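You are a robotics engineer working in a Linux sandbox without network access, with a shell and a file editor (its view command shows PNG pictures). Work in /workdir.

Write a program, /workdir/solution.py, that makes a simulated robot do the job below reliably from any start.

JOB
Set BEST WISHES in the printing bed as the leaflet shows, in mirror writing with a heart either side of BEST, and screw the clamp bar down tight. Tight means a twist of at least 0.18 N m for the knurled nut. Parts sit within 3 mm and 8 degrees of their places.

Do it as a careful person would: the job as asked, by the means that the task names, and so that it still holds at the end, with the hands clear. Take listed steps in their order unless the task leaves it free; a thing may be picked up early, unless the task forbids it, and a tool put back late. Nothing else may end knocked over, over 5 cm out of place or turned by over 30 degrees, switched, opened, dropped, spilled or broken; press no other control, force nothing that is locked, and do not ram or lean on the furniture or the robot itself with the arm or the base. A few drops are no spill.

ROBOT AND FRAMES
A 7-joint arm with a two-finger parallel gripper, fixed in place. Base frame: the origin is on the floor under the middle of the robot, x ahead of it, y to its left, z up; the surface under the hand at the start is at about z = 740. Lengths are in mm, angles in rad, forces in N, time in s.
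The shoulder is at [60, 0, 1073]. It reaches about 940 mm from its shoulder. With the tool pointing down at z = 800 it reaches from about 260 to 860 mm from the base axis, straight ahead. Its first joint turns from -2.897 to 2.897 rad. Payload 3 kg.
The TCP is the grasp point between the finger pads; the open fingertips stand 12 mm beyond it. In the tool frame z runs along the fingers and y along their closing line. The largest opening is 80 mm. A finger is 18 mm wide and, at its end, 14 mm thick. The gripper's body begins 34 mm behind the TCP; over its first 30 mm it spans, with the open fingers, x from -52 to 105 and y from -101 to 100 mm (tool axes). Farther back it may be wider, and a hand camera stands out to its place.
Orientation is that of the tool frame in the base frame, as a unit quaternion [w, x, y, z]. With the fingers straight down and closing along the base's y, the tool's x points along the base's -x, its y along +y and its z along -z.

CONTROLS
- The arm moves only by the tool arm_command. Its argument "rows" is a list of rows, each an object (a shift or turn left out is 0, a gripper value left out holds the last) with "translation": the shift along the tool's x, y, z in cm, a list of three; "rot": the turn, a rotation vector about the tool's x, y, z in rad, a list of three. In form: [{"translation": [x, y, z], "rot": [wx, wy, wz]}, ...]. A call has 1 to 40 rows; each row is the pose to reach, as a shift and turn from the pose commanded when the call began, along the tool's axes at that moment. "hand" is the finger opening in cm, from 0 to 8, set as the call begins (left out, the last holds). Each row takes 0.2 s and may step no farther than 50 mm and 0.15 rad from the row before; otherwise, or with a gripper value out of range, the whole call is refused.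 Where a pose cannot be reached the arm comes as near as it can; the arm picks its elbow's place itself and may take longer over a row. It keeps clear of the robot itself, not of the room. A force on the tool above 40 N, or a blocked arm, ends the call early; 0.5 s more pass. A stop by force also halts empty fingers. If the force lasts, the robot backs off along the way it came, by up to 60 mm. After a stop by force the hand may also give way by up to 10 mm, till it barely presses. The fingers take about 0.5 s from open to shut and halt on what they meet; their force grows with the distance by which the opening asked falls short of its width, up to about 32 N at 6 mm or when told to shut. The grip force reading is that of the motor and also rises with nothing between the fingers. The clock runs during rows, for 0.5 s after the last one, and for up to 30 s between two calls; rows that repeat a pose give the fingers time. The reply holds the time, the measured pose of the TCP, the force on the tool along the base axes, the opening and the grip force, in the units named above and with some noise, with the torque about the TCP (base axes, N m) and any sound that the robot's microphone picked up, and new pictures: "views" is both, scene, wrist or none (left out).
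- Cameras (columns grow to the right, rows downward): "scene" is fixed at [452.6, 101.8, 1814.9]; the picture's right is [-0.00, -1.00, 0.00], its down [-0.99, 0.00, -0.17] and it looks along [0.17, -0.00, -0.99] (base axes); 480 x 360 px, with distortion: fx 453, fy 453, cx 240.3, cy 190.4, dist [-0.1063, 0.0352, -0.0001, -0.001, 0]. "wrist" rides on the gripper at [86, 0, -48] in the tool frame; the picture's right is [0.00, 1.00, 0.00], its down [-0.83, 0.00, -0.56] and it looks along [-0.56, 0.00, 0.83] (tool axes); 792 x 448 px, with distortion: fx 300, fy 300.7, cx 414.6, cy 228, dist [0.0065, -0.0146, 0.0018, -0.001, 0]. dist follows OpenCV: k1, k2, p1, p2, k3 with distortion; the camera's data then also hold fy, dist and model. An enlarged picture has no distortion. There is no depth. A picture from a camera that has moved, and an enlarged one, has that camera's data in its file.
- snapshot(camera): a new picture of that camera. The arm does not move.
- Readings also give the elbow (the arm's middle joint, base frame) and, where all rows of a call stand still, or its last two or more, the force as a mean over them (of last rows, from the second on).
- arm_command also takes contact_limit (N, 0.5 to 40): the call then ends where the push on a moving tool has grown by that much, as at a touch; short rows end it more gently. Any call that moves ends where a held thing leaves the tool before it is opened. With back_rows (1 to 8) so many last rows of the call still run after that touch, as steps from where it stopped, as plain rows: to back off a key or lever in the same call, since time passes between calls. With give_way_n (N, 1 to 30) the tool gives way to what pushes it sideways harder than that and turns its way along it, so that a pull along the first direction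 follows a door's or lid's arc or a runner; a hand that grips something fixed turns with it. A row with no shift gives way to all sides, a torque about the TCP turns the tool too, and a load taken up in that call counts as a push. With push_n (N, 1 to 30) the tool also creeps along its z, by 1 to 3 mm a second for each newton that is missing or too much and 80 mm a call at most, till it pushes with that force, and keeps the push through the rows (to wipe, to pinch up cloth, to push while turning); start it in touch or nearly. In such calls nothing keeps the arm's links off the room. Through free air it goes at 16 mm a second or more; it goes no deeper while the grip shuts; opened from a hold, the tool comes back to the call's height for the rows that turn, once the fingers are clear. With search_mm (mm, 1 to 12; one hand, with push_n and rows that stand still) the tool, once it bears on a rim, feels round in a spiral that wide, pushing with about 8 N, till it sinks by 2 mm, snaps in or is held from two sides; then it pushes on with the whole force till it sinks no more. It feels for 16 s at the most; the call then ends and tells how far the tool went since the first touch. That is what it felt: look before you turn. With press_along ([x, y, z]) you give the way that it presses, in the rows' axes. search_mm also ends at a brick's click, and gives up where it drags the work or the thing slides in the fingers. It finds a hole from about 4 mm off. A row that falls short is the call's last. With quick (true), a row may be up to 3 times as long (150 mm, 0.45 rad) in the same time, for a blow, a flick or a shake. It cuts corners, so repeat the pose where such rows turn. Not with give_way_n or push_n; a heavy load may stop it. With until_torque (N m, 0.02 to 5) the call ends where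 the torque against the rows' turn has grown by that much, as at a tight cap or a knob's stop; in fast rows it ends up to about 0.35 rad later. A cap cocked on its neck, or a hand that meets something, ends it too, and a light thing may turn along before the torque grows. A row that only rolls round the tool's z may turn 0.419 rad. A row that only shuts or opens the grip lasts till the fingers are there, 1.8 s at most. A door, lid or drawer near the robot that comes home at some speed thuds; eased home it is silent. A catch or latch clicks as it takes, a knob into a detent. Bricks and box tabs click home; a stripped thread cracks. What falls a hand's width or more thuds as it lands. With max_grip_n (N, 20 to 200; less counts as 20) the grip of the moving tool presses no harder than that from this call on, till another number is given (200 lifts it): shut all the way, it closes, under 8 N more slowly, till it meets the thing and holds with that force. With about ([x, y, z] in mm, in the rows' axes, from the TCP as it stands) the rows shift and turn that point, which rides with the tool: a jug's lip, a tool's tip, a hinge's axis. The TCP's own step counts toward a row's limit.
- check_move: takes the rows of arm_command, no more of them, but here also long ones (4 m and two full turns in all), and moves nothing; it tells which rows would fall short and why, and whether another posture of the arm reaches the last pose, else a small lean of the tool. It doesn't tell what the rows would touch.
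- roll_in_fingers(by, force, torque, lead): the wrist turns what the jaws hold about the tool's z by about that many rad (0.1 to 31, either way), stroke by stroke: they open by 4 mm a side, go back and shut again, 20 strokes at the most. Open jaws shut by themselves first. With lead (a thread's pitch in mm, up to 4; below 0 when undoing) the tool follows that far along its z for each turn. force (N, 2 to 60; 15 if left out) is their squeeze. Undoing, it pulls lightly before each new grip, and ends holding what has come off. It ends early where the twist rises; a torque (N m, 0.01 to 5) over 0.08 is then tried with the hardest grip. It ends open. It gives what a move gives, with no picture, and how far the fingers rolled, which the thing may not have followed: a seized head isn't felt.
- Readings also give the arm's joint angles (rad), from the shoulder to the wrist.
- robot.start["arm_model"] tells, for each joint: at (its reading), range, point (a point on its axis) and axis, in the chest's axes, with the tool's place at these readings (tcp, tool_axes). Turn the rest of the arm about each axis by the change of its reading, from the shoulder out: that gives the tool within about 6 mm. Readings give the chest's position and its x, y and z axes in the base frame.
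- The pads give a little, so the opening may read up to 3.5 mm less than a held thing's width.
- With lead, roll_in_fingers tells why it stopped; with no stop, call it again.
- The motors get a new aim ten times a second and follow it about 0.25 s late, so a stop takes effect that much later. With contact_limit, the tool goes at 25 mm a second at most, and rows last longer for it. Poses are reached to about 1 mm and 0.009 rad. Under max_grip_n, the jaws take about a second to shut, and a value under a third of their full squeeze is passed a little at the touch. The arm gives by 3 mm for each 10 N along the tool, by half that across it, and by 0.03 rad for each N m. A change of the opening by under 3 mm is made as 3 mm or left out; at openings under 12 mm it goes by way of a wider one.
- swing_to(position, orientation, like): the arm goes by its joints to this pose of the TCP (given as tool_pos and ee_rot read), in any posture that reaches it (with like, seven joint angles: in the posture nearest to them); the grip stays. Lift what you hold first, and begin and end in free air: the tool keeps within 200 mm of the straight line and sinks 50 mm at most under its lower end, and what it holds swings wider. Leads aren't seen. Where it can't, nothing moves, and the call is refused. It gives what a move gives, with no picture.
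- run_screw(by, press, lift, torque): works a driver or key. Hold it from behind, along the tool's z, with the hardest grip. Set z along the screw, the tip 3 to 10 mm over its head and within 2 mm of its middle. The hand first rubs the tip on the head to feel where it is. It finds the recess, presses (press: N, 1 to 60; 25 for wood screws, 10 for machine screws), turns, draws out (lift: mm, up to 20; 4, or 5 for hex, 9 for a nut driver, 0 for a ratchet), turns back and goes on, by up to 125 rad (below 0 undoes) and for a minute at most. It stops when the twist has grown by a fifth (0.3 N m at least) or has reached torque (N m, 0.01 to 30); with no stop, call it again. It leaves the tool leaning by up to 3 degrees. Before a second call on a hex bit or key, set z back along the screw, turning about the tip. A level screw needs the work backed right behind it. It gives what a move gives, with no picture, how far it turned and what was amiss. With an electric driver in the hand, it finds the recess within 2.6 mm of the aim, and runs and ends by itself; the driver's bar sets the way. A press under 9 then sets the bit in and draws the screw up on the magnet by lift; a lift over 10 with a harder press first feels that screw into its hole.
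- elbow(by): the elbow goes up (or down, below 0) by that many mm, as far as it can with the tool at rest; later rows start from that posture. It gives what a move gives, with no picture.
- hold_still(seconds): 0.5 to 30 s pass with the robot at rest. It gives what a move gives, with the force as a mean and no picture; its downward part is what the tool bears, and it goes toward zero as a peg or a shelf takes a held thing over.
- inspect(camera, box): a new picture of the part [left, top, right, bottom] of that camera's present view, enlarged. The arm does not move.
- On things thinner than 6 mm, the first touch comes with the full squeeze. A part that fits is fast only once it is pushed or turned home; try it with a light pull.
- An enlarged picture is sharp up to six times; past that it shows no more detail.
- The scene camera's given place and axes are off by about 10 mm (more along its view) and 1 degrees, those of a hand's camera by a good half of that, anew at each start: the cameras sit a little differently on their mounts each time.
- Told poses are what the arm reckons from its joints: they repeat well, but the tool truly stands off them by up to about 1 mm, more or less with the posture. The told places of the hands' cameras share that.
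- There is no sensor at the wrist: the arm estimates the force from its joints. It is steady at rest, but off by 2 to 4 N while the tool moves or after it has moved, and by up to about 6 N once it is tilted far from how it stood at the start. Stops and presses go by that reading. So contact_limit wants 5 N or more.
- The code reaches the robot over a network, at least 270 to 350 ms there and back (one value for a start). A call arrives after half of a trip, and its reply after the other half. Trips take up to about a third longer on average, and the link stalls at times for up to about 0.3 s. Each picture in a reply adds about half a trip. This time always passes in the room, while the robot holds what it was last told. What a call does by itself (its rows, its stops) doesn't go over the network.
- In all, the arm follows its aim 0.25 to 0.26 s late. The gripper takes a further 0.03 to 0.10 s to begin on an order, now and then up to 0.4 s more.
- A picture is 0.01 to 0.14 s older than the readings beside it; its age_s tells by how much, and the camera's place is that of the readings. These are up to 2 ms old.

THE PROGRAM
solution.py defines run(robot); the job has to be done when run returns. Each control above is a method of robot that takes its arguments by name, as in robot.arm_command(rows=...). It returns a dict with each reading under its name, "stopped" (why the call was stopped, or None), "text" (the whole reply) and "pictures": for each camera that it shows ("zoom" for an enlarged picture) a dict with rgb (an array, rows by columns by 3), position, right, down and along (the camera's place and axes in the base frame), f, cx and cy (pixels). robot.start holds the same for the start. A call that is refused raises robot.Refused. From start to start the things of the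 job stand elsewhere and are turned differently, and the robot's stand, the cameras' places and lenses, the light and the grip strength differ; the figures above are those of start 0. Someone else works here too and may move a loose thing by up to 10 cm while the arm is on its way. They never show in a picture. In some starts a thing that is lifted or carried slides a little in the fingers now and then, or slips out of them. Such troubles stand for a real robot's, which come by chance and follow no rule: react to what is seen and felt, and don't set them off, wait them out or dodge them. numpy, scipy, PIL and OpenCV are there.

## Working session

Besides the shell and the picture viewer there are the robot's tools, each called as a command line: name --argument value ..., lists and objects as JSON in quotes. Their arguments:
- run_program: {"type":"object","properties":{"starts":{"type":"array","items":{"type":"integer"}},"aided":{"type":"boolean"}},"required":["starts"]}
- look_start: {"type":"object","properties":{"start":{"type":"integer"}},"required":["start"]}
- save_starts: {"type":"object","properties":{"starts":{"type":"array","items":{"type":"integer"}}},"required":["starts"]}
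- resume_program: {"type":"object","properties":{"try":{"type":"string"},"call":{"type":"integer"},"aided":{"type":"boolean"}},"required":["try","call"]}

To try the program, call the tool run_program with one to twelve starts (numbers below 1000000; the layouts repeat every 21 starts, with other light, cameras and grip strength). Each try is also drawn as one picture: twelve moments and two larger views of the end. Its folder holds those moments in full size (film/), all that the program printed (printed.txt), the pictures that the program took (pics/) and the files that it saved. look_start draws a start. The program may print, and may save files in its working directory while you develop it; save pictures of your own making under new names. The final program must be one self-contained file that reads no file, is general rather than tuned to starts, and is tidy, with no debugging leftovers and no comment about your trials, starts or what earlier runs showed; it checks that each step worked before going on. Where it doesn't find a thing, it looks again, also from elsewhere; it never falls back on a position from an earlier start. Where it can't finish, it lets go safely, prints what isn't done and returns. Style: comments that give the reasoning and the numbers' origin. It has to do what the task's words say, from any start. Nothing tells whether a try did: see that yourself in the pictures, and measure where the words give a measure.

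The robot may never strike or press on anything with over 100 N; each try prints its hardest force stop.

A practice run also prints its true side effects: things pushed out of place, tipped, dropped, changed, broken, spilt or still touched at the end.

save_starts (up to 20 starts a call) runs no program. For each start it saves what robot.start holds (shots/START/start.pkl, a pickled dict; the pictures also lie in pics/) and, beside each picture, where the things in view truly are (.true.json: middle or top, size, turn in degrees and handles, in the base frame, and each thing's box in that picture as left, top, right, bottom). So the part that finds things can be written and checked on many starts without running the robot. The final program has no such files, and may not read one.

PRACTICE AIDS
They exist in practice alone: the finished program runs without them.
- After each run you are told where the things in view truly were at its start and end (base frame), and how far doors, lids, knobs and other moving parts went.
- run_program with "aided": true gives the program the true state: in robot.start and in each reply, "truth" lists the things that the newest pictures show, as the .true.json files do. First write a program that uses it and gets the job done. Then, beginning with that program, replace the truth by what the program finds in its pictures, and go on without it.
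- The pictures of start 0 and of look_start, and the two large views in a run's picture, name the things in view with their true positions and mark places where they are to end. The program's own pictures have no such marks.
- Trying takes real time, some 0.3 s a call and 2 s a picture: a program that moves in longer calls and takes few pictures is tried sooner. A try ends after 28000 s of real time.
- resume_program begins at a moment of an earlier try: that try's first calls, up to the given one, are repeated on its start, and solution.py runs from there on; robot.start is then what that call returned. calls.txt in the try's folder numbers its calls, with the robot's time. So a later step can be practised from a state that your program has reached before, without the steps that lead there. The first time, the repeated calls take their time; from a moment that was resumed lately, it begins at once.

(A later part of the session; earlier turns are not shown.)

```bash
cd /workdir && cat src/h_job.py
```

```text
# ---------------------------------------------------------------------------
# The job.
# ---------------------------------------------------------------------------

# The leaflet's rows from above, left to right as seen from the robot; all glyphs point away from it.
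FAR_ROW = ("heart", "T", "S", "E", "B", "heart")
NEAR_ROW = ("S", "E", "H", "S", "I", "W")
NUT_ON, NUT_HOME = STUD_TOP - 2, SPACER_TOP + 5     # a nut sinks 2 mm before its thread takes
TOUCH = 7           # N; the force reading wanders by up to 4 N on the move
TWIST = 0.25        # N m; tight is 0.18


class Seat:
    """Where a part belongs in the bed's frame, in each of the turns that look alike."""

    def __init__(self, name, place):
        count = {"H": 2, "I": 2, "bar": 2, "nut": 12}.get(name, 1)
        self.name, self.frames = name, [upright(place, 2 * math.pi * k / count) for k in range(count)]

    def nearest(self, frame):
        return min(self.frames, key=lambda own: apart(own, frame)[1])


class Job(Looker):
    """The leaflet's steps: the far row, the near row, the bar and the nuts."""

    def __init__(self, robot):
        super().__init__(robot)
        self.steps = [[Seat(name, ((k - 2.5) * PITCH, y, PLATE)) for k, name in enumerate(row)][::-1]
                      for row, y in ((FAR_ROW, ROW), (NEAR_ROW, -ROW))]
        self.steps += [[Seat("bar", (0, 0, SPACER_TOP))], [Seat("nut", (x, 0, NUT_HOME)) for x in (STUD, -STUD)]]
        self.dragged = None     # where the bed was left after it had been pulled nearer

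    def open_steps(self):
        filled = [part.seat for part in self.world.seated]
        steps = [[seat for seat in step if seat not in filled] for step in self.steps]
        return [step for step in steps if step]

    def work(self):
        setbacks, lost = 0, True
        for _ in range(80):     # 15 parts, and far more second tries than they ever need
            try:
                if lost:
                    self.take_stock((0, 0.5, -0.5)[setbacks % 3])
                    lost = False
                if self.open_steps():
                    self.advance(self.open_steps()[0])
                elif self.check_seats():
                    return
            except (Setback, self.robot.Refused) as setback:
                print(f"Setback: {setback}")
                setbacks, lost = setbacks + 1, True
                if setbacks > 15:
                    return

    def take_stock(self, turned):
        self.free_hand()
        if not self.bed:
            self.get_bearings()
        else:
            self.check_seats()
        self.survey(turned, [seat.name for seat in itertools.chain(*self.open_steps())])
        for seat in itertools.chain(*self.open_steps()):
            for part in self.world.named(seat.name):
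                if part.shape is not NUT and self.is_home(part.frame, seat):
                    part.seat = seat

    def is_home(self, frame, seat):
        frame = inverse(self.bed.frame) @ frame
        distance, angle = apart(frame, seat.nearest(frame))
        return distance < 2.5 and (frame[2, 2] > 0.99 if seat.name == "nut" else angle < 0.12)

    def shows_home(self, view, part, seat):
        """Whether the picture shows the right part right down in its seat, the right way round."""
        view = view.but(self.world.covers(part))
        home = self.bed.frame @ seat.nearest(inverse(self.bed.frame) @ part.frame)
        score, seen = judge([view], part.shape, fit([view], part.shape, home, 1.5, loose((1, 1, 0.5), 0.02)), 0.3)
        good = score > 0.3 and seen.name in (seat.name, None) and self.is_home(seen.frame, seat)
        note("   home %s %.2f" % (seen.name, score), (inverse(home) @ seen.frame)[:3, 3], np.array(getattr(seen, "dbg", [0] * 4))[1:4] * 100, "" if good else "NOT HOME") if not good or not part.seat else None  #DEV
        return good

    def check_seats(self):
        """Looks whether all that was seated still is; what shows amiss twice is forgotten."""
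        view = self.locate_bed()
        amiss = [part for part in self.world.seated if not self.shows_home(view, part, part.seat)]
        if amiss:
            view = self.look(carry(self.bed.frame, BED.corners), 250, self.ahead + 1.2, 0.2, 0.25)
            self.follow_bed(view, self.bed.frame, 3)
            amiss = [part for part in amiss if not self.shows_home(view, part, part.seat)]
            self.world.parts = [part for part in self.world.parts if part not in amiss]
        return not amiss

    # --- choosing what to do next ---

    def goals(self, seat):
        lift = Z * (NUT_ON - NUT_HOME) * (seat.name == "nut")
        return [Target(shifted(self.bed.frame @ frame, lift), 0, None) for frame in seat.frames]

    def advance(self, seats):
        """Makes one move toward filling one of the seats."""
        world, planner = self.world, self.planner
        for seat in seats if seats[0].name == "nut" else ():
            for nut in world.named("nut"):
                x, y, z = (inverse(self.bed.frame @ seat.frames[0]) @ nut.frame)[:3, 3]
                if math.hypot(x, y) < 4 and -4 < z < STUD_TOP - NUT_HOME + 2:
                    return self.grip_on_stud(nut, seat)     # a pull on it could lift the bed
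        self.make_room()
        wanted = [(seat, part) for seat in seats for part in world.named(seat.name)]
        wanted += [(seat, part) for seat in seats if seat.name in GLYPHS and not world.named(seat.name)
                   for part in world.named(None)]
        for boldness, (seat, part) in itertools.product(range(3), wanted):
            move = planner.plan(part, self.goals(seat), boldness)
            if move:
                return self.move(part, *move, seat)
        # A part that is needed later may be in the way. The spare blocks have to stay put.
        later = [part for seat in itertools.chain(*self.open_steps()) for part in world.named(seat.name)]
        middles = [part.middle for _, part in wanted] + [self.goals(seat)[0].frame[:3, 3] for seat in seats]
        for part in set(later) if wanted else ():
            if any(0 < math.dist(part.middle, middle) < 45 + part.shape.radius for middle in middles):
                for move in planner.moves(part, part.frame, grips_of(part.shape), planner.stops(part, STANDING)):
                    return self.move(part, *move, None)
        raise Setback(f"no {' or '.join(seat.name for seat in seats)} can be {'reached' if wanted else 'found'}")

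    def make_room(self):
        """Slides the bed a little if it lies too far off or too near the leaflet, by a grip across
        the rails of its near row, which the bar would cover."""
        bed, planner = self.bed, self.planner
        if (planner.hardship(bed.frame) < 0.75 or any(part.shape is BAR for part in self.world.seated)
                or self.dragged is not None and apart(self.dragged, bed.frame)[0] < 15):
            return
        goal = planner.better_place(bed)
        grips = [Grip(upright((0, -ROW, PLATE + 13.5), angle) @ pose(axes=DOWN), 38.9, 47.9, 0, False) for angle in (0, math.pi)]
        for grip, _ in planner.moves(bed, bed.frame, grips, [] if goal is None else [Target(goal, 0, goal)]):
            note("drag", (inverse(bed.frame) @ goal)[:3, 3])  #DEV
            self.travel(above(bed.frame @ grip.hold), grip.opening)
            if not self.follow_bed(self.picture(bed.corners), bed.frame, 3):
                raise Setback("the bed has moved")
            self.clasp(bed.frame @ grip.hold, grip)
            self.go(between(self.arm.aim, goal @ inverse(bed.frame) @ self.arm.aim, 4, 0.02), contact_limit=25)
            self.world.shift(bed, self.arm.tool @ inverse(grip.hold))
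            self.let_go(grip.opening)
            self.locate_bed()
            self.dragged = bed.frame
            return

    # --- taking and setting down ---

    def lower(self, goal, slow=6.0):
        """Comes down to a pose, the last mm slowly, till it touches. Gives how far short it ends."""
        near = above(goal, min(slow, self.arm.aim[2, 3] - goal[2, 3]))
        self.go(between(self.arm.aim, near) + between(near, goal, 2), contact_limit=TOUCH)
        return self.arm.tool[2, 3] - goal[2, 3]

    def clasp(self, tool, grip):
        """Comes down round a thing from above it, and shuts the fingers on it."""
        self.go(between(self.arm.aim, above(tool, HOVER - 4)))
        if self.lower(tool) > 2.5:
            raise Setback("the fingers met something on their way down")
        self.go([self.arm.aim], 0)
        note("   clasp", self.arm.gap, difference(self.arm.tool, tool)[:3])  #DEV
        least, most = (grip.width - 3.6, grip.width + 1.5) if grip.width else (8, grip.opening - 4)
        if not least < self.arm.gap < most:     # the pads give by up to 3.5 mm
            raise Setback(f"the fingers shut to a gap of {self.arm.gap} mm")

    def let_go(self, gap):
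        self.load = None
        self.go([self.arm.aim], gap)
        self.go(between(self.arm.aim, above(self.arm.aim), 14))

    def glance_round(self, view, place):
        """Takes note of what has come to stand near a place since the survey."""
        self.notice(view, [spot for spot in self.world.unexplained(view.aimed(place, 75, 0.7))
                           if math.dist(spot, place) < 70])

    def confirm(self, part, grip):
        """From right above a part, fits and reads it afresh; tells whether the grip is still good."""
        self.travel(above(part.frame @ grip.hold), grip.opening)
        view = self.picture(np.vstack([part.corners, around(part.middle, 45)]))
        alone = view.but(self.world.covers(part))
        guesses = [nudged(part.frame, (0, 0, 0, 0, 0, mm / part.shape.radius)) for mm in range(-5, 6)]
        frame = search(alone, part.shape, guesses[5:6] if part.shape is NUT else guesses, 8, 0.7, -Z)[0][1]
        score, seen = judge([alone], part.shape, self.world.refit([alone], part.shape, frame, 2), 0.1)
        note("   hover %s %.2f" % (seen.name, score), seen.middle - part.middle, "%.1f deg" % np.degrees(apart(seen.frame, part.frame)[1]), np.array(getattr(seen, "dbg", [0] * 4))[1:4] * 100)  #DEV
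        if score < SEEN:
            self.mistakes.append(part.middle)
            raise Setback(f"the {part.name or 'block'} isn't where it was")
        if part.shape is NUT:       # its turn doesn't show, and doesn't matter
            seen.frame = seen.frame @ upright((0, 0, 0), turn_vector(inverse(seen.frame) @ part.frame)[2])
        same = seen.name in (part.name, None) and apart(seen.frame, part.frame)[1] < 0.4
        part.name, part.frame = seen.name or part.name, seen.frame
        self.glance_round(view, part.middle)
        efforts = self.planner.efforts(self.planner.gauge(part), [part.frame @ grip.hold], [grip.opening], least=1)
        return same and np.isfinite(efforts[0])

    def move(self, part, grip, target, seat):
        """Takes a part to its seat, or to a stop on the mat."""
        note("move", part.name, part.middle, "w%s/%.0f" % (grip.width, grip.opening), grip.hold[:3, 3], "lean %.0f>%.0f" % tuple(np.degrees(leans(np.array([part.frame, target.frame]) @ grip.hold))), "seat" if target.rest is None else "stop", "t=%.0f" % self.arm.reply["clock"])  #DEV
        if not self.confirm(part, grip):
            return
        if target.rest is None and part.name != seat.name:
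            raise Setback("a block can't be read")
        self.clasp(part.frame @ grip.hold, grip)
        # The pads square and centre the part; along them, it is where the hand's error left it.
        error = inverse(part.frame @ grip.hold) @ self.arm.tool
        hold = grip.hold @ pose(error[:3, 3] * (1, 0, 1), turn(Y * turn_vector(error)[1]))
        self.load, self.grip = part, grip._replace(hold=hold)
        if self.go(between(self.arm.aim, above(self.arm.aim), 7)):
            raise Setback(f"the {part.name} can't be lifted")
        if target.rest is None:
            self.set_in(seat, inverse(self.bed.frame) @ target.frame)
        else:
            self.set_aside(target)

    def study_load(self):
        """Fits the part in the fingers, and tells whether it shows. It can have slid only along the
        pads and turned only about their closing line; such a pose has to show clearly better than
        the one that it was taken in."""
        part = self.load
        view, tool = self.picture(np.vstack([part.corners, around(part.middle, 22)])), self.arm.tool

        def rated(frame, reach, shift, swing):
            known = loose((shift, 0.3, shift), (0.005, swing, 0.005), tool[:3, :3])
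            frame = fit([view], part.shape, frame, reach, known)
            return judge([view], part.shape, frame)[0], frame

        kept = rated(part.frame, 1.5, 0.5, 0.02)
        slid = max((rated(tool @ pose((x, 0, z), turn(Y * swing / part.shape.radius)) @ inverse(self.grip.hold), 3, 4, 0.15)
                    for x, z, swing in grid((-4, 0, 4), (0, 4, 8), (-10, -5, 0, 5, 10))), key=lambda entry: entry[0])
        score, frame = slid if slid[0] > kept[0] + 0.06 else kept
        note("   load", *[x for s, f in (kept, slid) for d in [difference(f, part.frame)] for x in ("%.2f" % s, d[:3] @ tool[:3, :3], "%.1f |" % np.degrees(d[3:] @ tool[:3, 1]))], self.arm.gap, "SLID" if frame is slid[1] else "")  #DEV
        if score > SEEN:
            part.frame, self.grip = frame, self.grip._replace(hold=inverse(frame) @ tool)
        return score > SEEN

    def can_reach(self, frame):
        room, tool = self.planner.gauge(self.load), frame @ self.grip.hold
        return np.isfinite(self.planner.efforts(room, [tool], [self.grip.opening], least=0)[0])

    def set_aside(self, target=None):
        """Sets the load down on the mat: at the target if that can still be, else wherever it can."""
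        part, planner = self.load, self.planner
        for _ in range(3):
            if target is None:
                targets = planner.stops(part, STANDING) + [stop._replace(cost=stop.cost + 3) for stop in planner.stops(part, LYING + [part.frame[:3, :3]])]
                target = next(planner.moves(part, None, [self.grip], targets), (None, None))[1]
            if target is None:
                break
            self.travel(above(target.frame @ self.grip.hold))
            if self.grip.width:
                self.study_load()
            self.glance_round(self.picture(around(target.frame[:3, 3], 60)), target.frame[:3, 3])
            near = carry(inverse(target.rest), self.world.obstacles(part))
            if self.can_reach(target.frame) and part.solid.distance(near).min() > -1:
                self.lower(shifted(target.frame @ self.grip.hold, -0.3 * Z), 10)
                self.let_go(self.grip.opening + WIDER)
                part.frame = target.rest
                return
            target = None
        raise Setback(f"there is no place to set the {part.name} down")

    def set_in(self, seat, place):
        """Brings the load over its place in the bed, sees both in one picture, and lowers it."""
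        part, bed = self.load, self.bed
        # How far above its place it first meets the rails or the studs, and how far short it may end.
        entry, slack = {"bar": (STUD_TOP - SPACER_TOP, 2), "nut": (2, 1.2)}.get(seat.name, (10, 2))
        for _ in range(5):
            self.travel(above(bed.frame @ place @ self.grip.hold))
            if not self.study_load():
                break
            if not self.follow_bed(self.picture(bed.corners), bed.frame, 3):
                self.locate_bed()
                continue
            if not self.can_reach(bed.frame @ place):
                break
            goal = bed.frame @ place @ self.grip.hold
            self.go(between(self.arm.aim, above(goal, HOVER - 4)))
            if self.lower(above(goal, entry + 3), 4) < 2:
                # The joints stick a little; the miss stays the same on the rest of the way down.
                miss = difference(above(goal, entry + 3), self.arm.tool)
                short = self.lower(shifted(goal, miss[:3] * (1, 1, 0) - 0.8 * Z), entry + 3) - 0.8
                note("   lowered miss", miss[:3], "short %.1f" % short, (inverse(bed.frame @ place) @ part.frame)[:3, 3], self.arm.reply["force"])  #DEV
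                if short < slack:
                    return self.screw(part, seat) if part.shape is NUT else self.release(part, seat)
            self.go(between(self.arm.aim, above(goal), 10))
        raise Setback(f"the {part.name} won't go into its place")

    def release(self, part, seat, gap=None):
        """Lets go of a part in its seat, and looks whether it is home."""
        self.let_go(gap or self.grip.opening)
        view = self.picture(np.vstack([part.corners, self.bed.corners]))
        if not (self.follow_bed(view, self.bed.frame, 3) and self.shows_home(view, part, seat)):
            if not self.shows_home(self.locate_bed(), part, seat):
                raise Setback(f"the {part.name} isn't home")
        part.seat, part.frame = seat, self.bed.frame @ seat.nearest(inverse(self.bed.frame) @ part.frame)

    def grip_on_stud(self, nut, seat):
        """Takes hold of a nut that already sits on its stud, and screws it down."""
        x, y, _ = (self.bed.frame @ seat.frames[0])[:3, 3]
        nut.frame = upright((x, y, nut.frame[2, 3]), 0)
        grips = [grip for grip in grips_of(NUT) if grip.final]
        for grip, _ in self.planner.moves(nut, nut.frame, grips, [Target(nut.frame, 0, None)]):
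            self.confirm(nut, grip)
            self.clasp(upright(nut.frame[:3, 3], 0) @ grip.hold, grip)
            return self.screw(nut, seat)
        raise Setback("the nut on its stud can't be reached")

    def screw(self, nut, seat):
        """Runs the nut down its M6 thread (1 mm a turn) till the twist is reached."""
        self.load, floor = None, self.bed.frame[2, 3] + NUT_HOME + 14.5 - 3
        while self.arm.tool[2, 3] > floor:
            height = self.arm.tool[2, 3]
            reply = self.arm.restart(self.robot.roll_in_fingers(by=31, force=15, torque=TWIST, lead=1.0))
            note("   roll", reply.get("fingers rolled"), reply["tool_pos"], reply["moment"], reply["stopped"])  #DEV
            if "twist" in (reply["stopped"] or ""):
                nut.frame = self.bed.frame @ seat.frames[0]
                return self.release(nut, seat, self.arm.gap)
            if self.arm.tool[2, 3] > height - 0.5:
                break
        raise Setback("the nut doesn't draw tight")

    def free_hand(self):
        """After a setback: sets down what is held, or opens the fingers a little, and rises."""
        arm = self.arm
        if self.load:
            try:
                self.go(between(arm.aim, above(arm.aim, 20), 10))
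                return self.set_aside()
            except Setback:
                pass
        if self.load:       # no good place: it is set down on whatever is below
            self.lower(shifted(arm.aim, Z * (MAT_TOP - self.load.corners[:, 2].min())), 20)
        if arm.tool[2, 3] < MAT_TOP + 110:
            self.let_go(min(arm.gap + 6, WIDE) if arm.reply["gripper_force"] > 5 and arm.gap > 3 else None)


def run(robot):
    job = Job(robot)
    try:
        job.work()
    finally:
        try:
            job.free_hand()
        except (Setback, robot.Refused) as setback:
            print(f"The hand couldn't be freed: {setback}")
    left = [seat.name for step in job.open_steps() for seat in step]
    print(f"Not done: {', '.join(left)}" if left else "The type is set and the clamp bar is screwed down.")
```

```bash
cd /workdir && cat src/g_work.py
```

```text
# ---------------------------------------------------------------------------
# Moving about, looking, and finding out where things are.
# ---------------------------------------------------------------------------

SEEN = 0.38         # a part in a picture scores 0.4 to 0.7; anything else stays under a third
WIDE = 80.0         # the fingers' full opening, at which they hide least


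def around(place, reach):
    return place + grid((-reach, reach), (-reach, reach), (-15, 15))


def aloof(place, others, distance):
    return all(math.dist(place[:2], other[:2]) > distance for other in others)


class Looker:
    """Takes the hand safely from pose to pose, and keeps the world up to date with its camera."""

    def __init__(self, robot):
        self.robot, self.arm, self.mount, self.world = robot, Arm(robot), Mount(), World()
        self.lens = robot.start["pictures"]["wrist"]
        self.told = inverse(self.arm.tool) @ View.of(self.lens, self.mount).told
        self.planner = Planner(self.arm.chain, self.world, self.told)
        self.bed, self.mistakes = None, []     # places where a part was taken to be, and wasn't
        self.load, self.grip = None, None       # the part in the fingers, and how they hold it

    # --- moving ---

    def go(self, path, gap=None, **options):
        """Runs a path, with the fingers set to gap mm. Gives the reason of a stop, or None."""
        stop = self.arm.run(path, **options, **({} if gap is None else {"hand": gap / 10}))
        note("   stop", stop, self.arm.reply["force"]) if stop else None  #DEV
        if self.load:
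            self.load.frame = self.arm.tool @ inverse(self.grip.hold)
            if "left the tool" in (stop or "") or self.arm.gap < (self.grip.width or 12) - 5:
                name, self.load = self.load.name, None
                raise Setback(f"the {name} has left the fingers")
        return stop

    def level_elbow(self):
        """The elbow sinks sideways as the hand turns; raised, it gives the planned postures."""
        arm = self.arm
        if abs(arm.joints[2]) > 0.4:
            was = arm.joints[2]  #DEV
            now, best = arm.chain.forward([arm.joints, arm.chain.solve([arm.aim])[0][0]])[1][:, 3, 2]
            arm.restart(self.robot.elbow(by=max(0.9 * (best - now), 2)))
            note("   elbow %.2f -> %.2f" % (was, arm.joints[2]), round(best - now), arm.reply["stopped"])  #DEV

    def travel(self, goal, gap=None):
        """Goes to a pose over all that lies about, if need be by way of one nearer to the robot."""
        arm = self.arm
        distance, angle = apart(arm.aim, goal)
        if distance < 15 and angle < 0.2:
            path = between(arm.aim, goal)
        else:
            self.level_elbow()
            path = self.way_to(goal, gap)
        if path is None:
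            toward = heading(goal[:3, 3])
            halfway = self.way_to(upright(480 * level(toward) + Z * (MAT_TOP + 220), toward) @ pose(axes=DOWN), gap)
            note("   detour", halfway is not None)  #DEV
            if halfway and not self.go(halfway, gap):
                self.level_elbow()
                path = self.way_to(goal, gap)
        stop = self.go(path, gap) if path else "there is no free way"
        if stop:
            raise Setback(f"the hand didn't get to {goal[:3, 3].round()}: {stop}")

    def way_to(self, goal, gap):
        load = self.load and (self.load, self.grip.hold)
        return self.planner.route(self.arm.aim, self.arm.joints, goal, gap or self.arm.gap, load)

    # --- looking ---

    def picture(self, points):
        """An enlarged picture of the part of the hand camera's view that holds the points."""
        lens, size = self.lens, np.array(self.lens["rgb"].shape[1::-1])
        seen = carry(inverse(self.arm.tool @ self.told @ self.mount.shift), points)
        pixels = (seen[:, :2] / np.maximum(seen[:, 2:], 20) * lens["f"] + (lens["cx"], lens["cy"])).clip(0, size)
        box = size * np.clip((np.ptp(pixels, axis=0) / size).max(), 0.17, 1)    # sharp up to six times
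        corner = ((pixels.min(axis=0) + pixels.max(axis=0) - box) / 2).clip(0, size - box)
        reply = self.robot.inspect(camera="wrist", box=[int(edge) for edge in (*corner, *(corner + box))])
        view = View.of(reply["pictures"]["zoom"], self.mount)
        self.arm.tool = view.told @ inverse(self.told)
        if self.load:
            self.load.frame = self.arm.tool @ inverse(self.grip.hold)
        return view.but([(self.planner.hand(round(self.arm.gap) + 2), self.arm.tool)])   # the pads give

    def look(self, points, distance, azimuth, slant, low=0.15):
        """A picture of the points from that distance, looking along the azimuth and slant rad off
        the vertical, or as nearly so as the arm can. They show low rad below the picture's middle,
        out of the fingers' way."""
        middle, camera = points.mean(axis=0), self.told @ self.mount.shift
        tilt = math.acos(camera[2, 2])
        changes = sorted(grid((0, -0.4, 0.4, -0.8, 0.8), (0, 0.15, -0.15, 0.3, -0.3, 0.5)),
                         key=lambda change: abs(change) @ (1, 2))
        tools, back = [], inverse(self.world.leaflet)
        for way, lean in np.array(changes) + (azimuth, slant):
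            axes = turn(Z * way) @ turn(-Y * (lean + low - tilt)) @ DOWN
            eye = middle - distance * (level(way) * math.sin(lean) - Z * math.cos(lean))
            if LEAFLET.cast(carry(back, eye), carry(back, middle[None]))[0][0] > 0.98:
                tools.append(pose(eye - axes @ camera[:3, 3], axes))
        efforts = self.planner.efforts(self.planner.gauge(self.load), tools, [WIDE] * len(tools), least=20)
        if not (efforts < 1.5).any():
            raise Setback(f"there is no view of {middle.round()}")
        self.travel(tools[np.argmax(efforts < 1.5)], None if self.load else WIDE)
        return self.picture(points)

    @property
    def ahead(self):
        """The azimuth from the mat's near edge to its far one."""
        return heading(self.world.mat[:3, 1])

    def overview(self, turned=0.0):
        return self.look(carry(self.world.mat, grid((-560, 560), (-260, 260), [0])), 480, self.ahead + turned, 0.45)

    # --- the mat, the bed and the camera's mount ---

    def get_bearings(self):
        """Finds the mat, which tells where the leaflet stands, and calibrates the camera on the bed."""
        world, pictures = self.world, self.robot.start["pictures"]
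        found = find_mat([View.of(picture, self.mount) for picture in pictures.values()])
        for azimuth in (0, 0.8, -0.8, 1.6, -1.6):
            if not found:       # from this height the hand clears the leaflet, wherever that stands
                goal = upright(430 * level(azimuth) + Z * 1150, azimuth) @ pose(axes=DOWN)
                self.go(between(self.arm.aim, goal), WIDE, views="wrist")
                found = find_mat([View.of(self.arm.reply["pictures"]["wrist"], self.mount)])
        if not found:
            raise Setback("the mat is nowhere to be seen")
        world.mat, views = found[0], []
        for turned in (0, 0.5, -0.5):
            views.append(self.overview(turned))
            world.mat, sides = find_mat(views) or found
            if np.allclose(sides, 2 * MAT_HALF, atol=40) and self.calibrate(views[-1]):
                self.planner = Planner(self.arm.chain, world, self.told @ self.mount.shift)
                world.mat, sides = find_mat(views, 2) or found
                note("mat", world.mat[:3, 3], np.degrees(self.ahead), sides)  #DEV
                return
        raise Setback("the printing bed is nowhere to be seen")

    def calibrate(self, overview):
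        """Five pictures of the bed from all round agree only with the mount as it truly is."""
        self.mount.shift = np.eye(4)
        frame = fit([overview], BED, self.world.find_bed(overview)[1], 6, loose((20, 20, 8), (0.01, 0.01, 0.2)))
        points, views, corners = carry(frame, grid((-125, 125), (-70, 70), [PLATE])), [], []
        for turned, slant, low in ((0, 0.55, 0.25), (-1.5, 0.35, 0.15), (0, 0.1, 0.2), (1.5, 0.6, 0.15), (2.6, 0.2, 0.25)):
            try:
                view = self.look(points, 290, self.ahead + turned, slant, low)
            except Setback:
                continue
            guesses = [nudged(frame, (0, 0, rise, 0, 0, angle)) for rise, angle in grid((-10, 0, 10), (-0.03, 0, 0.03))]
            alone = fit([view], BED, search(view, BED, guesses, 30, 1.5)[0][1], 6, loose(20, 0.03))
            if support([view], BED, alone) > SEEN:
                views.append(view)
                corners.append(view.project(carry(alone, BED.corners)))
        if len(views) < 4:
            return False

        def misses(unknown):
            self.mount.shift = nudged(np.eye(4), unknown[:6])
            points = carry(upright((*unknown[6:8], MAT_TOP), unknown[8]), BED.corners)
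            return np.concatenate([view.project(points) - seen for view, seen in zip(views, corners)], axis=None)

        best = least_squares(misses, [*[0] * 6, *frame[:2, 3], heading(frame[:3, 0])], loss="soft_l1", x_scale="jac").x
        misses(best)
        frame = fit(views, BED, upright((*best[6:8], MAT_TOP), best[8]), 2, loose((9, 9, 0.3), (0.002, 0.002, 0.1)), True)
        self.bed = Part("bed", frame)
        self.world.parts = [self.bed]
        note("calibrated", np.array([support([view], BED, frame) for view in views]), frame[:3, 3], difference(self.mount.shift, np.eye(4)) * [1, 1, 1, 1e3, 1e3, 1e3])  #DEV
        return min(support([view], BED, frame) for view in views) > SEEN

    def follow_bed(self, view, frame, reach):
        """Fits the bed near a pose, and tells whether it is there. Its pockets repeat, so a fit
        that strays beyond reach can't be trusted."""
        world, bed, was = self.world, self.bed, self.bed.frame
        world.shift(bed, frame)
        view = view.but(world.covers(bed))
        found = world.refit([view], BED, frame, reach)
        score = support([view], BED, found)
        there = score > SEEN and apart(found, frame)[0] < reach
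        note("   bed %.2f" % score, (inverse(was) @ found)[:3, 3], "%.1f deg" % np.degrees(turn_vector(inverse(was) @ found)[2]), "" if there else "LOST")  #DEV
        world.shift(bed, found if there else was)
        return there

    def locate_bed(self):
        """Finds the bed where it last was, or else anew; gives a close picture of it."""
        frame = self.bed.frame
        for turned in (None, 0, 0.6, -0.6):
            if turned is not None:
                frame = self.world.find_bed(self.overview(turned))[1]
                frame = frame if frame[:3, 0] @ self.bed.frame[:3, 0] > 0 else frame @ HALF_TURN
            view = self.look(carry(frame, grid((-135, 135), (-80, 80), [20])), 270, self.ahead + (turned or 0), 0.3, 0.25)
            guesses = [nudged(frame, (0, 0, 0, 0, 0, angle)) for angle in span(-0.12, 0.12, 0.015)]
            hidden = view.but([(self.load.solid, self.load.frame)] if self.load else [])
            if self.follow_bed(view, search(hidden, BED, guesses, 30, 1.2, -Z)[0][1], 4):
                return view
        raise Setback("the printing bed can't be found")

    # --- the loose parts ---

    def survey(self, turned, needed):
        """Finds the loose parts anew, from twelve pictures that overlap. While one of the needed
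        names is missing, what these leave unexplained gets a close look, from the mat outward."""
        world, views = self.world, []
        for row, y in enumerate((-270, -65, 140)):
            for x in (-390, -130, 130, 390)[::(-1) ** row]:
                points = carry(world.mat, grid((x - 195, x + 195), (y - 125, y + 125), [10]))
                try:
                    views.append(self.look(points, 380, self.ahead + turned, 0.15, 0.22))
                except Setback as setback:
                    print(setback)
        world.parts, world.strangers = [self.bed] + world.seated, []
        world.map_cloth(views)
        if "bar" in needed:
            self.locate_bar(views)
        for view in views:
            self.notice(view, [place for place in world.unexplained(view) if aloof(place, self.mistakes, 20)])
        places, examined = [place for view in views for place in world.unexplained(view)], []
        for place in sorted(places, key=lambda place: max(0, *(abs(carry(inverse(world.mat), place))[:2] - MAT_HALF))):
            missing = any(len(world.named(name)) < needed.count(name) for name in needed)
            if missing and aloof(place, examined, 25) and aloof(place, world.small_ones(), 15):
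                examined.append(place)
                self.examine(place)
        note("found", " ".join("%s(%.0f,%.0f)" % (part.name, *part.middle[:2]) for part in world.parts if not part.seat), "strangers", np.array(world.strangers))  #DEV

    def notice(self, view, places):
        """Adds the parts that stand upright at these places, in full view."""
        world = self.world
        for place in places:
            if view.shows(around(place, 20)).all() and aloof(place, world.small_ones(), 20):
                score, part = world.standing_at(view, place)
                if score > SEEN and part.name and aloof(part.middle, world.small_ones(), 15):
                    world.parts.append(part)

    def locate_bar(self, views):
        """The bar may lie aslant over the mat's edge or on other things."""
        rough = self.world.find_bar(views)
        for turned in (0.3, -1.3, 1.9) if rough is not None else ():
            view = self.look(carry(rough, grid((-130, 130), (-55, 55), [8])), 295, heading(rough[:3, 3]) + turned, 0.5)
            view = view.but([(LEAFLET, self.world.leaflet)])
            tilts = grid(span(-0.3, 0.3, 0.15), span(-0.225, 0.225, 0.075), (-0.05, 0, 0.05))
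            guesses = search(view, BAR, [rough @ pose(axes=turn(tilt)) for tilt in tilts], 25, 2)[:3]
            frames = [fit([view], BAR, frame, 6, loose((9, 9, 25), 0.3)) for _, frame in guesses]
            score, part = max((judge([view], BAR, frame) for frame in frames), key=lambda guess: guess[0])
            note("bar %.2f" % score, part.middle, part.frame[2, :3])  #DEV
            if score > 0.5:
                self.world.parts.append(part)
                return

    def examine(self, place):
        """Close looks from several sides at something that a survey couldn't explain."""
        world, views, part = self.world, [], None
        for turned in (0.3, -1.3, 1.7, 3.0):
            try:
                views.append(self.look(around(place, 50), 215, heading(place) + turned, 0.55, 0.1))
            except Setback:
                continue
            if len(views) == 1:
                near = [spot for spot in world.unexplained(views[0].aimed(place, 50, 0.7)) if math.dist(spot, place) < 35]
                count = len(world.parts)
                self.notice(views[0], near)
                note("  examine", place, len(near), [p.name for p in world.parts[count:]])  #DEV
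                if not near or len(world.parts) > count:
                    return
                place = np.mean(near, axis=0) - Z * 8
                continue
            if part:
                score, part = judge([view.but(world.covers()) for view in views], BLOCK, part.frame)
            else:
                score, part = world.lying_at(views[-2:], place)
            part = part if score > 0.44 else None      # the best of thousands of poses has to do better
            note("   lying %.2f" % score, part and (part.name, part.middle, part.frame[2, :3]))  #DEV
            if part and part.name:
                break
        if part:
            world.parts.append(part)
        elif BED.distance(carry(inverse(self.bed.frame), place[None]))[0] > 25:
            world.strangers.append(place)
```

```bash
cd /workdir && cat src/f_plan.py
```

```text
# ---------------------------------------------------------------------------
# Planning: how to grip a part, where to set it down, and the way there.
# ---------------------------------------------------------------------------

MOST_LEAN = 1.1     # rad from upright; beyond it the hand's body meets the table
HOVER = 42.0        # this far above its seat, a block is 10 mm over the seated ones

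STANDING, LYING = [np.eye(3)], [turn(Y * side * math.pi / 2) for side in (1, -1)]

# hold is the tool's pose in the part's frame; opening is the gap at which the fingers come and
# go; a part can be set in the bed only with a final grip. A pinch has no width of its own.
Grip = collections.namedtuple("Grip", "hold width opening cost final")
Target = collections.namedtuple("Target", "frame cost rest")    # let go at frame, it ends at rest
WIDER = 10.0        # on the mat the fingers open this much more, so that a part can settle


def grips_across(closing, anchor, width, cost, depths, final, asides=(0,), spare=9.0):
    """Grips that close along an axis through the anchor, from all round that axis. The TCP stays
    depth short of the anchor and so much aside of it; short and straight is best."""
    first = X if abs(closing[2]) > 0.5 else -Z
    for side, step, depth, aside in itertools.product((1, -1), range(48), depths, asides):
        along = turn(closing * step * math.pi / 24) @ first
        axes = np.c_[np.cross(side * closing, along), side * closing, along]
        yield Grip(pose(anchor - depth * along + aside * axes[:, 0], axes), width, width + spare,
                   cost + 0.05 * depth + 0.08 * abs(aside), final(step, depth))


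@functools.cache
def grips_of(shape):
    """The grips in which only the pads touch the part, and with 50 mm² or more."""
    if shape is BLOCK:      # in the bed, only the printed sides of a block lie free
        kinds = ((Y, 21.5, 18, 0), (X, 21.5, 16, 0.3), (Y, 5, 26, 1.2), (Z, 16, 32, 1.5))
        grips = [grip for axis, height, width, cost in kinds
                 for grip in grips_across(axis, Z * height, width, cost, (3.5, 7, 10.5, 14),
                                          lambda *_: cost == 0, (-8, -4, 0, 4, 8))]
    elif shape is NUT:      # it is screwed about the tool's z, so that has to be its axis
        grips = [grip for k in range(12)
                 for grip in grips_across(level(k * math.pi / 12), Z * 9, 26.2, 0, (5.5, 8.5, 11),
                                          lambda step, depth: step == 0 and depth < 6)]
    else:                   # between the rows, the fingers can open by 2.3 mm a side
        grips = list(grips_across(Y, Z * 12, 11.3, 0, (6.2, 8, 10), lambda *_: True, spare=4.7))
    hand = functools.cache(lambda gap: hand_shape(gap, NOMINAL_CAMERA))
    pad = grid(np.arange(-8, 9, 2), [0], np.arange(-7, 12, 2))     # a point for each 4 mm²
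    return [grip for grip in grips
            if hand(grip.width + 5).distance(carry(inverse(grip.hold), shape.wire)).min() > 2.4
            and np.sum(shape.distance(carry(grip.hold, pad + Y * (grip.width / 2 - 1))) < 0) > 12]


def pinches(part):
    """Grips about level across a part as it lies, whichever way it is turned. They hold it in no
    known pose, but well enough to fetch it out of a corner."""
    grips = []
    for yaw, lean, skew in grid(np.arange(24) * math.pi / 12, span(-0.75, 0.75, 0.125), (0, -0.2, 0.2)):
        axes = turn(Z * yaw) @ turn(X * skew) @ turn(Y * lean) @ DOWN
        across = (carry(part.frame, part.shape.corners) - part.middle) @ axes[:, 1]
        middle = part.middle + axes[:, 1] * (across.min() + across.max()) / 2
        askew = math.acos(min(abs(axes[:, 1] @ part.frame[:3, :3]).max(), 1))
        for depth, aside in grid((7, 10.5, 14), (-4, 0, 4)) if np.ptp(across) < 60 else ():
            hold = inverse(part.frame) @ pose(middle + axes @ (aside, 0, -depth), axes)
            grips.append(Grip(hold, None, np.ptp(across) + 7, 0.08 * (depth + abs(aside)) + 3 * askew, False))
    return grips


def leans(tools):
    return np.arccos(np.clip(-tools[..., 2, 2], -1, 1))


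def above(tool, height=HOVER):
    """The pose from which the tool comes down: as upright a way as runs along the pads."""
    return shifted(tool, height * unit(Z - tool[2, 1] * tool[:3, 1]))


class Planner:
    """Judges poses and ways of the hand against what is known of the table."""

    def __init__(self, chain, world, camera):
        self.chain, self.world = chain, world
        self.hand = functools.cache(lambda gap: hand_shape(gap, camera))

    def gauge(self, *but):
        """A function that tells how much room the hand has at a pose, in mm, leaving some parts
        out. A load is given as points in the tool's frame."""
        world, points = self.world, self.world.obstacles(*but)
        broad = [(part.solid, inverse(part.frame)) for part in world.parts
                 if part.shape in (BED, BAR) and part not in but]

        def room(tool, gap, load=np.zeros((0, 3))):
            hand = self.hand(round(gap))
            corners = carry(tool, hand.corners)
            # The floor's height is sure, so 1 mm over it is worth 3 mm beside anything else.
            rooms = [3 * (corners[:, 2] - world.floor(corners)).min() - 3]
            if rooms[0] > 0:
                near = carry(inverse(tool), points)
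                near = near[(abs(near[:, :2]) < 135).all(axis=1) & (near[:, 2] < 40)]
                rooms += [hand.distance(near).min(initial=30),
                          world.from_walls(carry(tool, np.vstack([hand.wire, load])))]
                rooms += [solid.distance(carry(back, corners)).min() for solid, back in broad]
            return min(rooms)

        return room

    def links_clear(self, joints):
        """Whether the forearm and the wrist, as balls of 70 mm radius, keep off the room."""
        points = self.chain.forward(joints)[1]
        balls = np.stack([(points[:, 3] + points[:, 4]) / 2, points[:, 4], points[:, 6]], axis=1)
        return np.array([min(self.world.from_walls(ball), ball[:, 2].min() - MAT_TOP) > 70
                         for ball in balls])

    def efforts(self, room, tools, gaps, least=2.0):
        """A cost for each pose: tight room and joints near their ends add to it; inf: can't be."""
        rooms = np.array([room(tool, gap) for tool, gap in zip(tools, gaps)])
        costs = np.where(rooms < least, np.inf, 0.2 * np.maximum(7 - rooms, 0))
        free = np.isfinite(costs)
        if free.any():
            joints, strains = self.chain.solve(np.asarray(tools)[free])
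            costs[free] += np.where(self.links_clear(joints), strains, np.inf)
        return costs

    def moves(self, part, source, grips, targets):
        """Yields (grip, target) for taking the part from source (None: it is in the hand) to each
        of the targets that it can get to, the easiest first. Pairs are tested only as they come up."""
        if not grips or not targets:
            return
        room, holds = self.gauge(part), np.array([grip.hold for grip in grips])
        gaps = np.array([grip.opening for grip in grips])
        ends = np.array([target.frame for target in targets])[None] @ holds[:, None]
        costs = np.where(leans(ends) < MOST_LEAN, 1.5 * leans(ends) ** 2, np.inf)
        costs += np.add.outer([grip.cost for grip in grips], [target.cost for target in targets])
        if source is not None:
            starts = source @ holds
            likely = np.isfinite(costs).any(axis=1) & (leans(starts) < MOST_LEAN)
            costs[~likely] = np.inf
            costs[likely] += (1.5 * leans(starts[likely]) ** 2
                              + self.efforts(room, starts[likely], gaps[likely]))[:, None]
            costs -= 0.03 * np.einsum("gab,gtab->gt", starts[:, :3, :3], ends[..., :3, :3])  # turn little
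        order = np.argsort(costs, axis=None)[:min(np.isfinite(costs).sum(), 4000)]
        ready, done = [], set()
        for first in range(0, len(order) + 64, 64):
            chunk = np.unravel_index(order[first:first + 64], costs.shape)
            while ready and ready[0][0] <= costs[chunk].min(initial=np.inf):
                _, g, t = heapq.heappop(ready)
                if t not in done:
                    done.add(t)
                    yield grips[g], targets[t]
            wider = 0 if targets[0].rest is None else WIDER
            totals = costs[chunk] + self.efforts(room, ends[chunk], gaps[chunk[0]] + wider, least=0.8)
            for entry in zip(totals, *chunk):
                if np.isfinite(entry[0]):
                    heapq.heappush(ready, entry)

    def free_spots(self, part):
        """Up to three places on the mat with room round them, handy for the arm, with costs."""
        world = self.world
        spots = carry(world.mat, grid(span(-390, 390, 20), span(-135, 135, 20), [0]))
        points = world.obstacles(part)
        points = points[points[:, 2] > MAT_TOP + 1][::4]
        room = np.linalg.norm(spots[:, None, :2] - points[:, :2], axis=2).min(axis=1)
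        costs = (np.maximum(80 - room, 0) / 30 + np.linalg.norm(spots - part.middle, axis=1) / 2000
                 + np.maximum(abs(np.linalg.norm(spots[:, :2], axis=1) - 580) - 90, 0) / 100)
        for _ in range(3):
            best = costs.argmin()
            yield spots[best], costs[best]
            costs[np.linalg.norm(spots - spots[best], axis=1) < 90] = np.inf

    def stops(self, part, rests):
        """Targets on the mat at which the part can be let go in one of these attitudes and gripped
        anew. A block rights itself from 0.76 rad about its x and 0.53 about its y (its foot's half
        width over the height of its centre of mass), so it may be let go at half of that."""
        points, targets = self.world.obstacles(part), []
        tilts = [0 * X]
        if part.shape is BLOCK and rests is STANDING:
            tilts += [side * tilt for side in (-1, 1) for tilt in (0.2 * X, 0.4 * X, 0.14 * Y, 0.28 * Y)]

        def set_down(spot, axes):
            frame = centred(part.shape, spot, axes)
            return shifted(frame, Z * (MAT_TOP - carry(frame, part.shape.corners)[:, 2].min()))

        for spot, cost in self.free_spots(part):
            near = points[(points[:, 2] > MAT_TOP + 1) & (np.linalg.norm(points - spot, axis=1) < 140)]
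            for axes, k in itertools.product(rests, range(12)):
                axes = turn(Z * k * math.pi / 6) @ axes
                rest = set_down(spot, axes)
                if part.solid.distance(carry(inverse(rest), near)).min(initial=99) > 12:
                    targets += [Target(set_down(spot, axes @ turn(tilt)), cost + 2 * np.linalg.norm(tilt), rest)
                                for tilt in tilts]
        return targets

    def first_move(self, part, source, goals, grips, stops=(STANDING, LYING)):
        """The first (grip, target) toward the goals, or None: straight there, or else by a stop
        on the mat in the first of these attitudes, or by a stop in the next one before that."""
        for move in self.moves(part, source, [grip for grip in grips if grip.final], goals):
            return move
        for count, rests in enumerate(stops):
            for grip, target in itertools.islice(self.moves(part, source, grips, self.stops(part, rests)), 8):
                if self.first_move(part, target.rest, goals, grips_of(part.shape), stops[:count]):
                    return grip, target
        return None

    def plan(self, part, goals, boldness):
        """The first move of a part toward the goals: with the usual grips (boldness 0), with the
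        fingers only 2.5 mm off it (1), or with a pinch that takes it to a free place as it lies (2)."""
        grips = grips_of(part.shape)
        if boldness < 2:
            narrow = [grip._replace(opening=min(grip.opening, grip.width + 5)) for grip in grips]
            return self.first_move(part, part.frame, goals, narrow if boldness else grips)
        moves = self.moves(part, part.frame, pinches(part), self.stops(part, [part.frame[:3, :3]]))
        return next((move for move in itertools.islice(moves, 12)
                     if self.first_move(part, move[1].rest, goals, grips)), None)

    def hardship(self, bed):
        """How awkward a bed at that pose is: the upright hand has to reach the far corner pockets
        and the studs, and to turn right round over the studs without grazing the leaflet."""
        def hands(place, count):
            return [bed @ upright(place, 2 * math.pi * k / count) @ pose(axes=DOWN) for k in range(count)]

        corners = [hands((side * 2.5 * PITCH, ROW, 33), 2) for side in (-1, 1)]
        studs = [hands((side * STUD, 0, 37), 12) for side in (-1, 1)]
        wire = self.hand(40).wire
        room = min(self.world.from_walls(carry(tool, wire)) for tools in corners + studs for tool in tools)
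        strains = self.chain.solve([*corners[0], *corners[1], *studs[0][::6], *studs[1][::6]])[1]
        return max(strains.reshape(4, 2).min(axis=1).max(), (12 - room) / 10 if room > 1 else np.inf)

    def better_place(self, bed):
        """A handier pose to which the bed can slide on the mat, or None. It stays well within the
        5 cm and 30 degrees that the task allows."""
        points = self.world.obstacles(bed, *self.world.seated)
        points, found = points[points[:, 2] > MAT_TOP + 1], []
        for x, y, angle in grid(range(-30, 31, 15), range(-40, 11, 10), (-0.2, 0, 0.2)):
            step = np.r_[self.world.mat[:3, :3] @ (x, y, 0), 0, 0, angle]
            way = [nudged(bed.frame, share * step) for share in (0.5, 1)]
            if (math.hypot(x, y) < 43 and self.world.floor(carry(way[1], BED.corners)).min() == MAT_TOP
                    and min(BED.distance(carry(inverse(frame), points)).min(initial=9) for frame in way) > 4):
                found.append((self.hardship(way[1]) + math.hypot(x, y) / 50 + 2 * abs(angle), way[1]))
        cost, frame = min(found, key=lambda entry: entry[0], default=(np.inf, None))
        return frame if cost < self.hardship(bed.frame) else None

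    def route(self, start, joints, goal, gap, load=None):
        """Poses a row apart from start to goal, over all that lies about; or None. The tool turns
        as it would if the joints went straight to their ends, which keeps them in range. Its place
        goes straight, or on a bow toward the robot where reach or the leaflet ask for that."""
        ends, strains = self.chain.solve([goal])
        if not np.isfinite(strains[0]):
            return None
        part, hold = load or (None, None)
        held = carry(inverse(hold), part.solid.corners) if load else np.zeros((0, 3))
        room, body = self.gauge(part), np.vstack([self.hand(round(gap)).corners, held])
        least = min(10, room(start, gap, held) - 1, room(goal, gap, held) - 1)
        safe = self.world.obstacles(part)[:, 2].max() + 10
        count = 3 + int(max(abs(ends[0] - joints).max() / 0.12, apart(start, goal)[0] / 40))
        tools = self.chain.forward(np.linspace(joints, ends[0], count))[0]
        tools[0], tools[-1] = start, goal
        for bow, lift in sorted(itertools.product((0, 50, 120, 220), (0, 70, 180)), key=sum):
            way = []
            for share, tool in zip(np.linspace(0, 1, count), tools):
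                place = start[:3, 3] + share * (goal - start)[:3, 3]
                place -= bow * math.sin(math.pi * share) ** 0.7 * level(heading(place))
                place[2] = max(place[2], safe + lift - (body @ tool[2, :3]).min())
                way.append(pose(place, tool[:3, :3]))
            path = through([start, *way, goal])
            if all(room(tool, gap, held) > least for tool in path):
                postures = self.chain.follow(joints, path)
                if postures is not None and self.links_clear(postures).all():
                    return path
        return None
```

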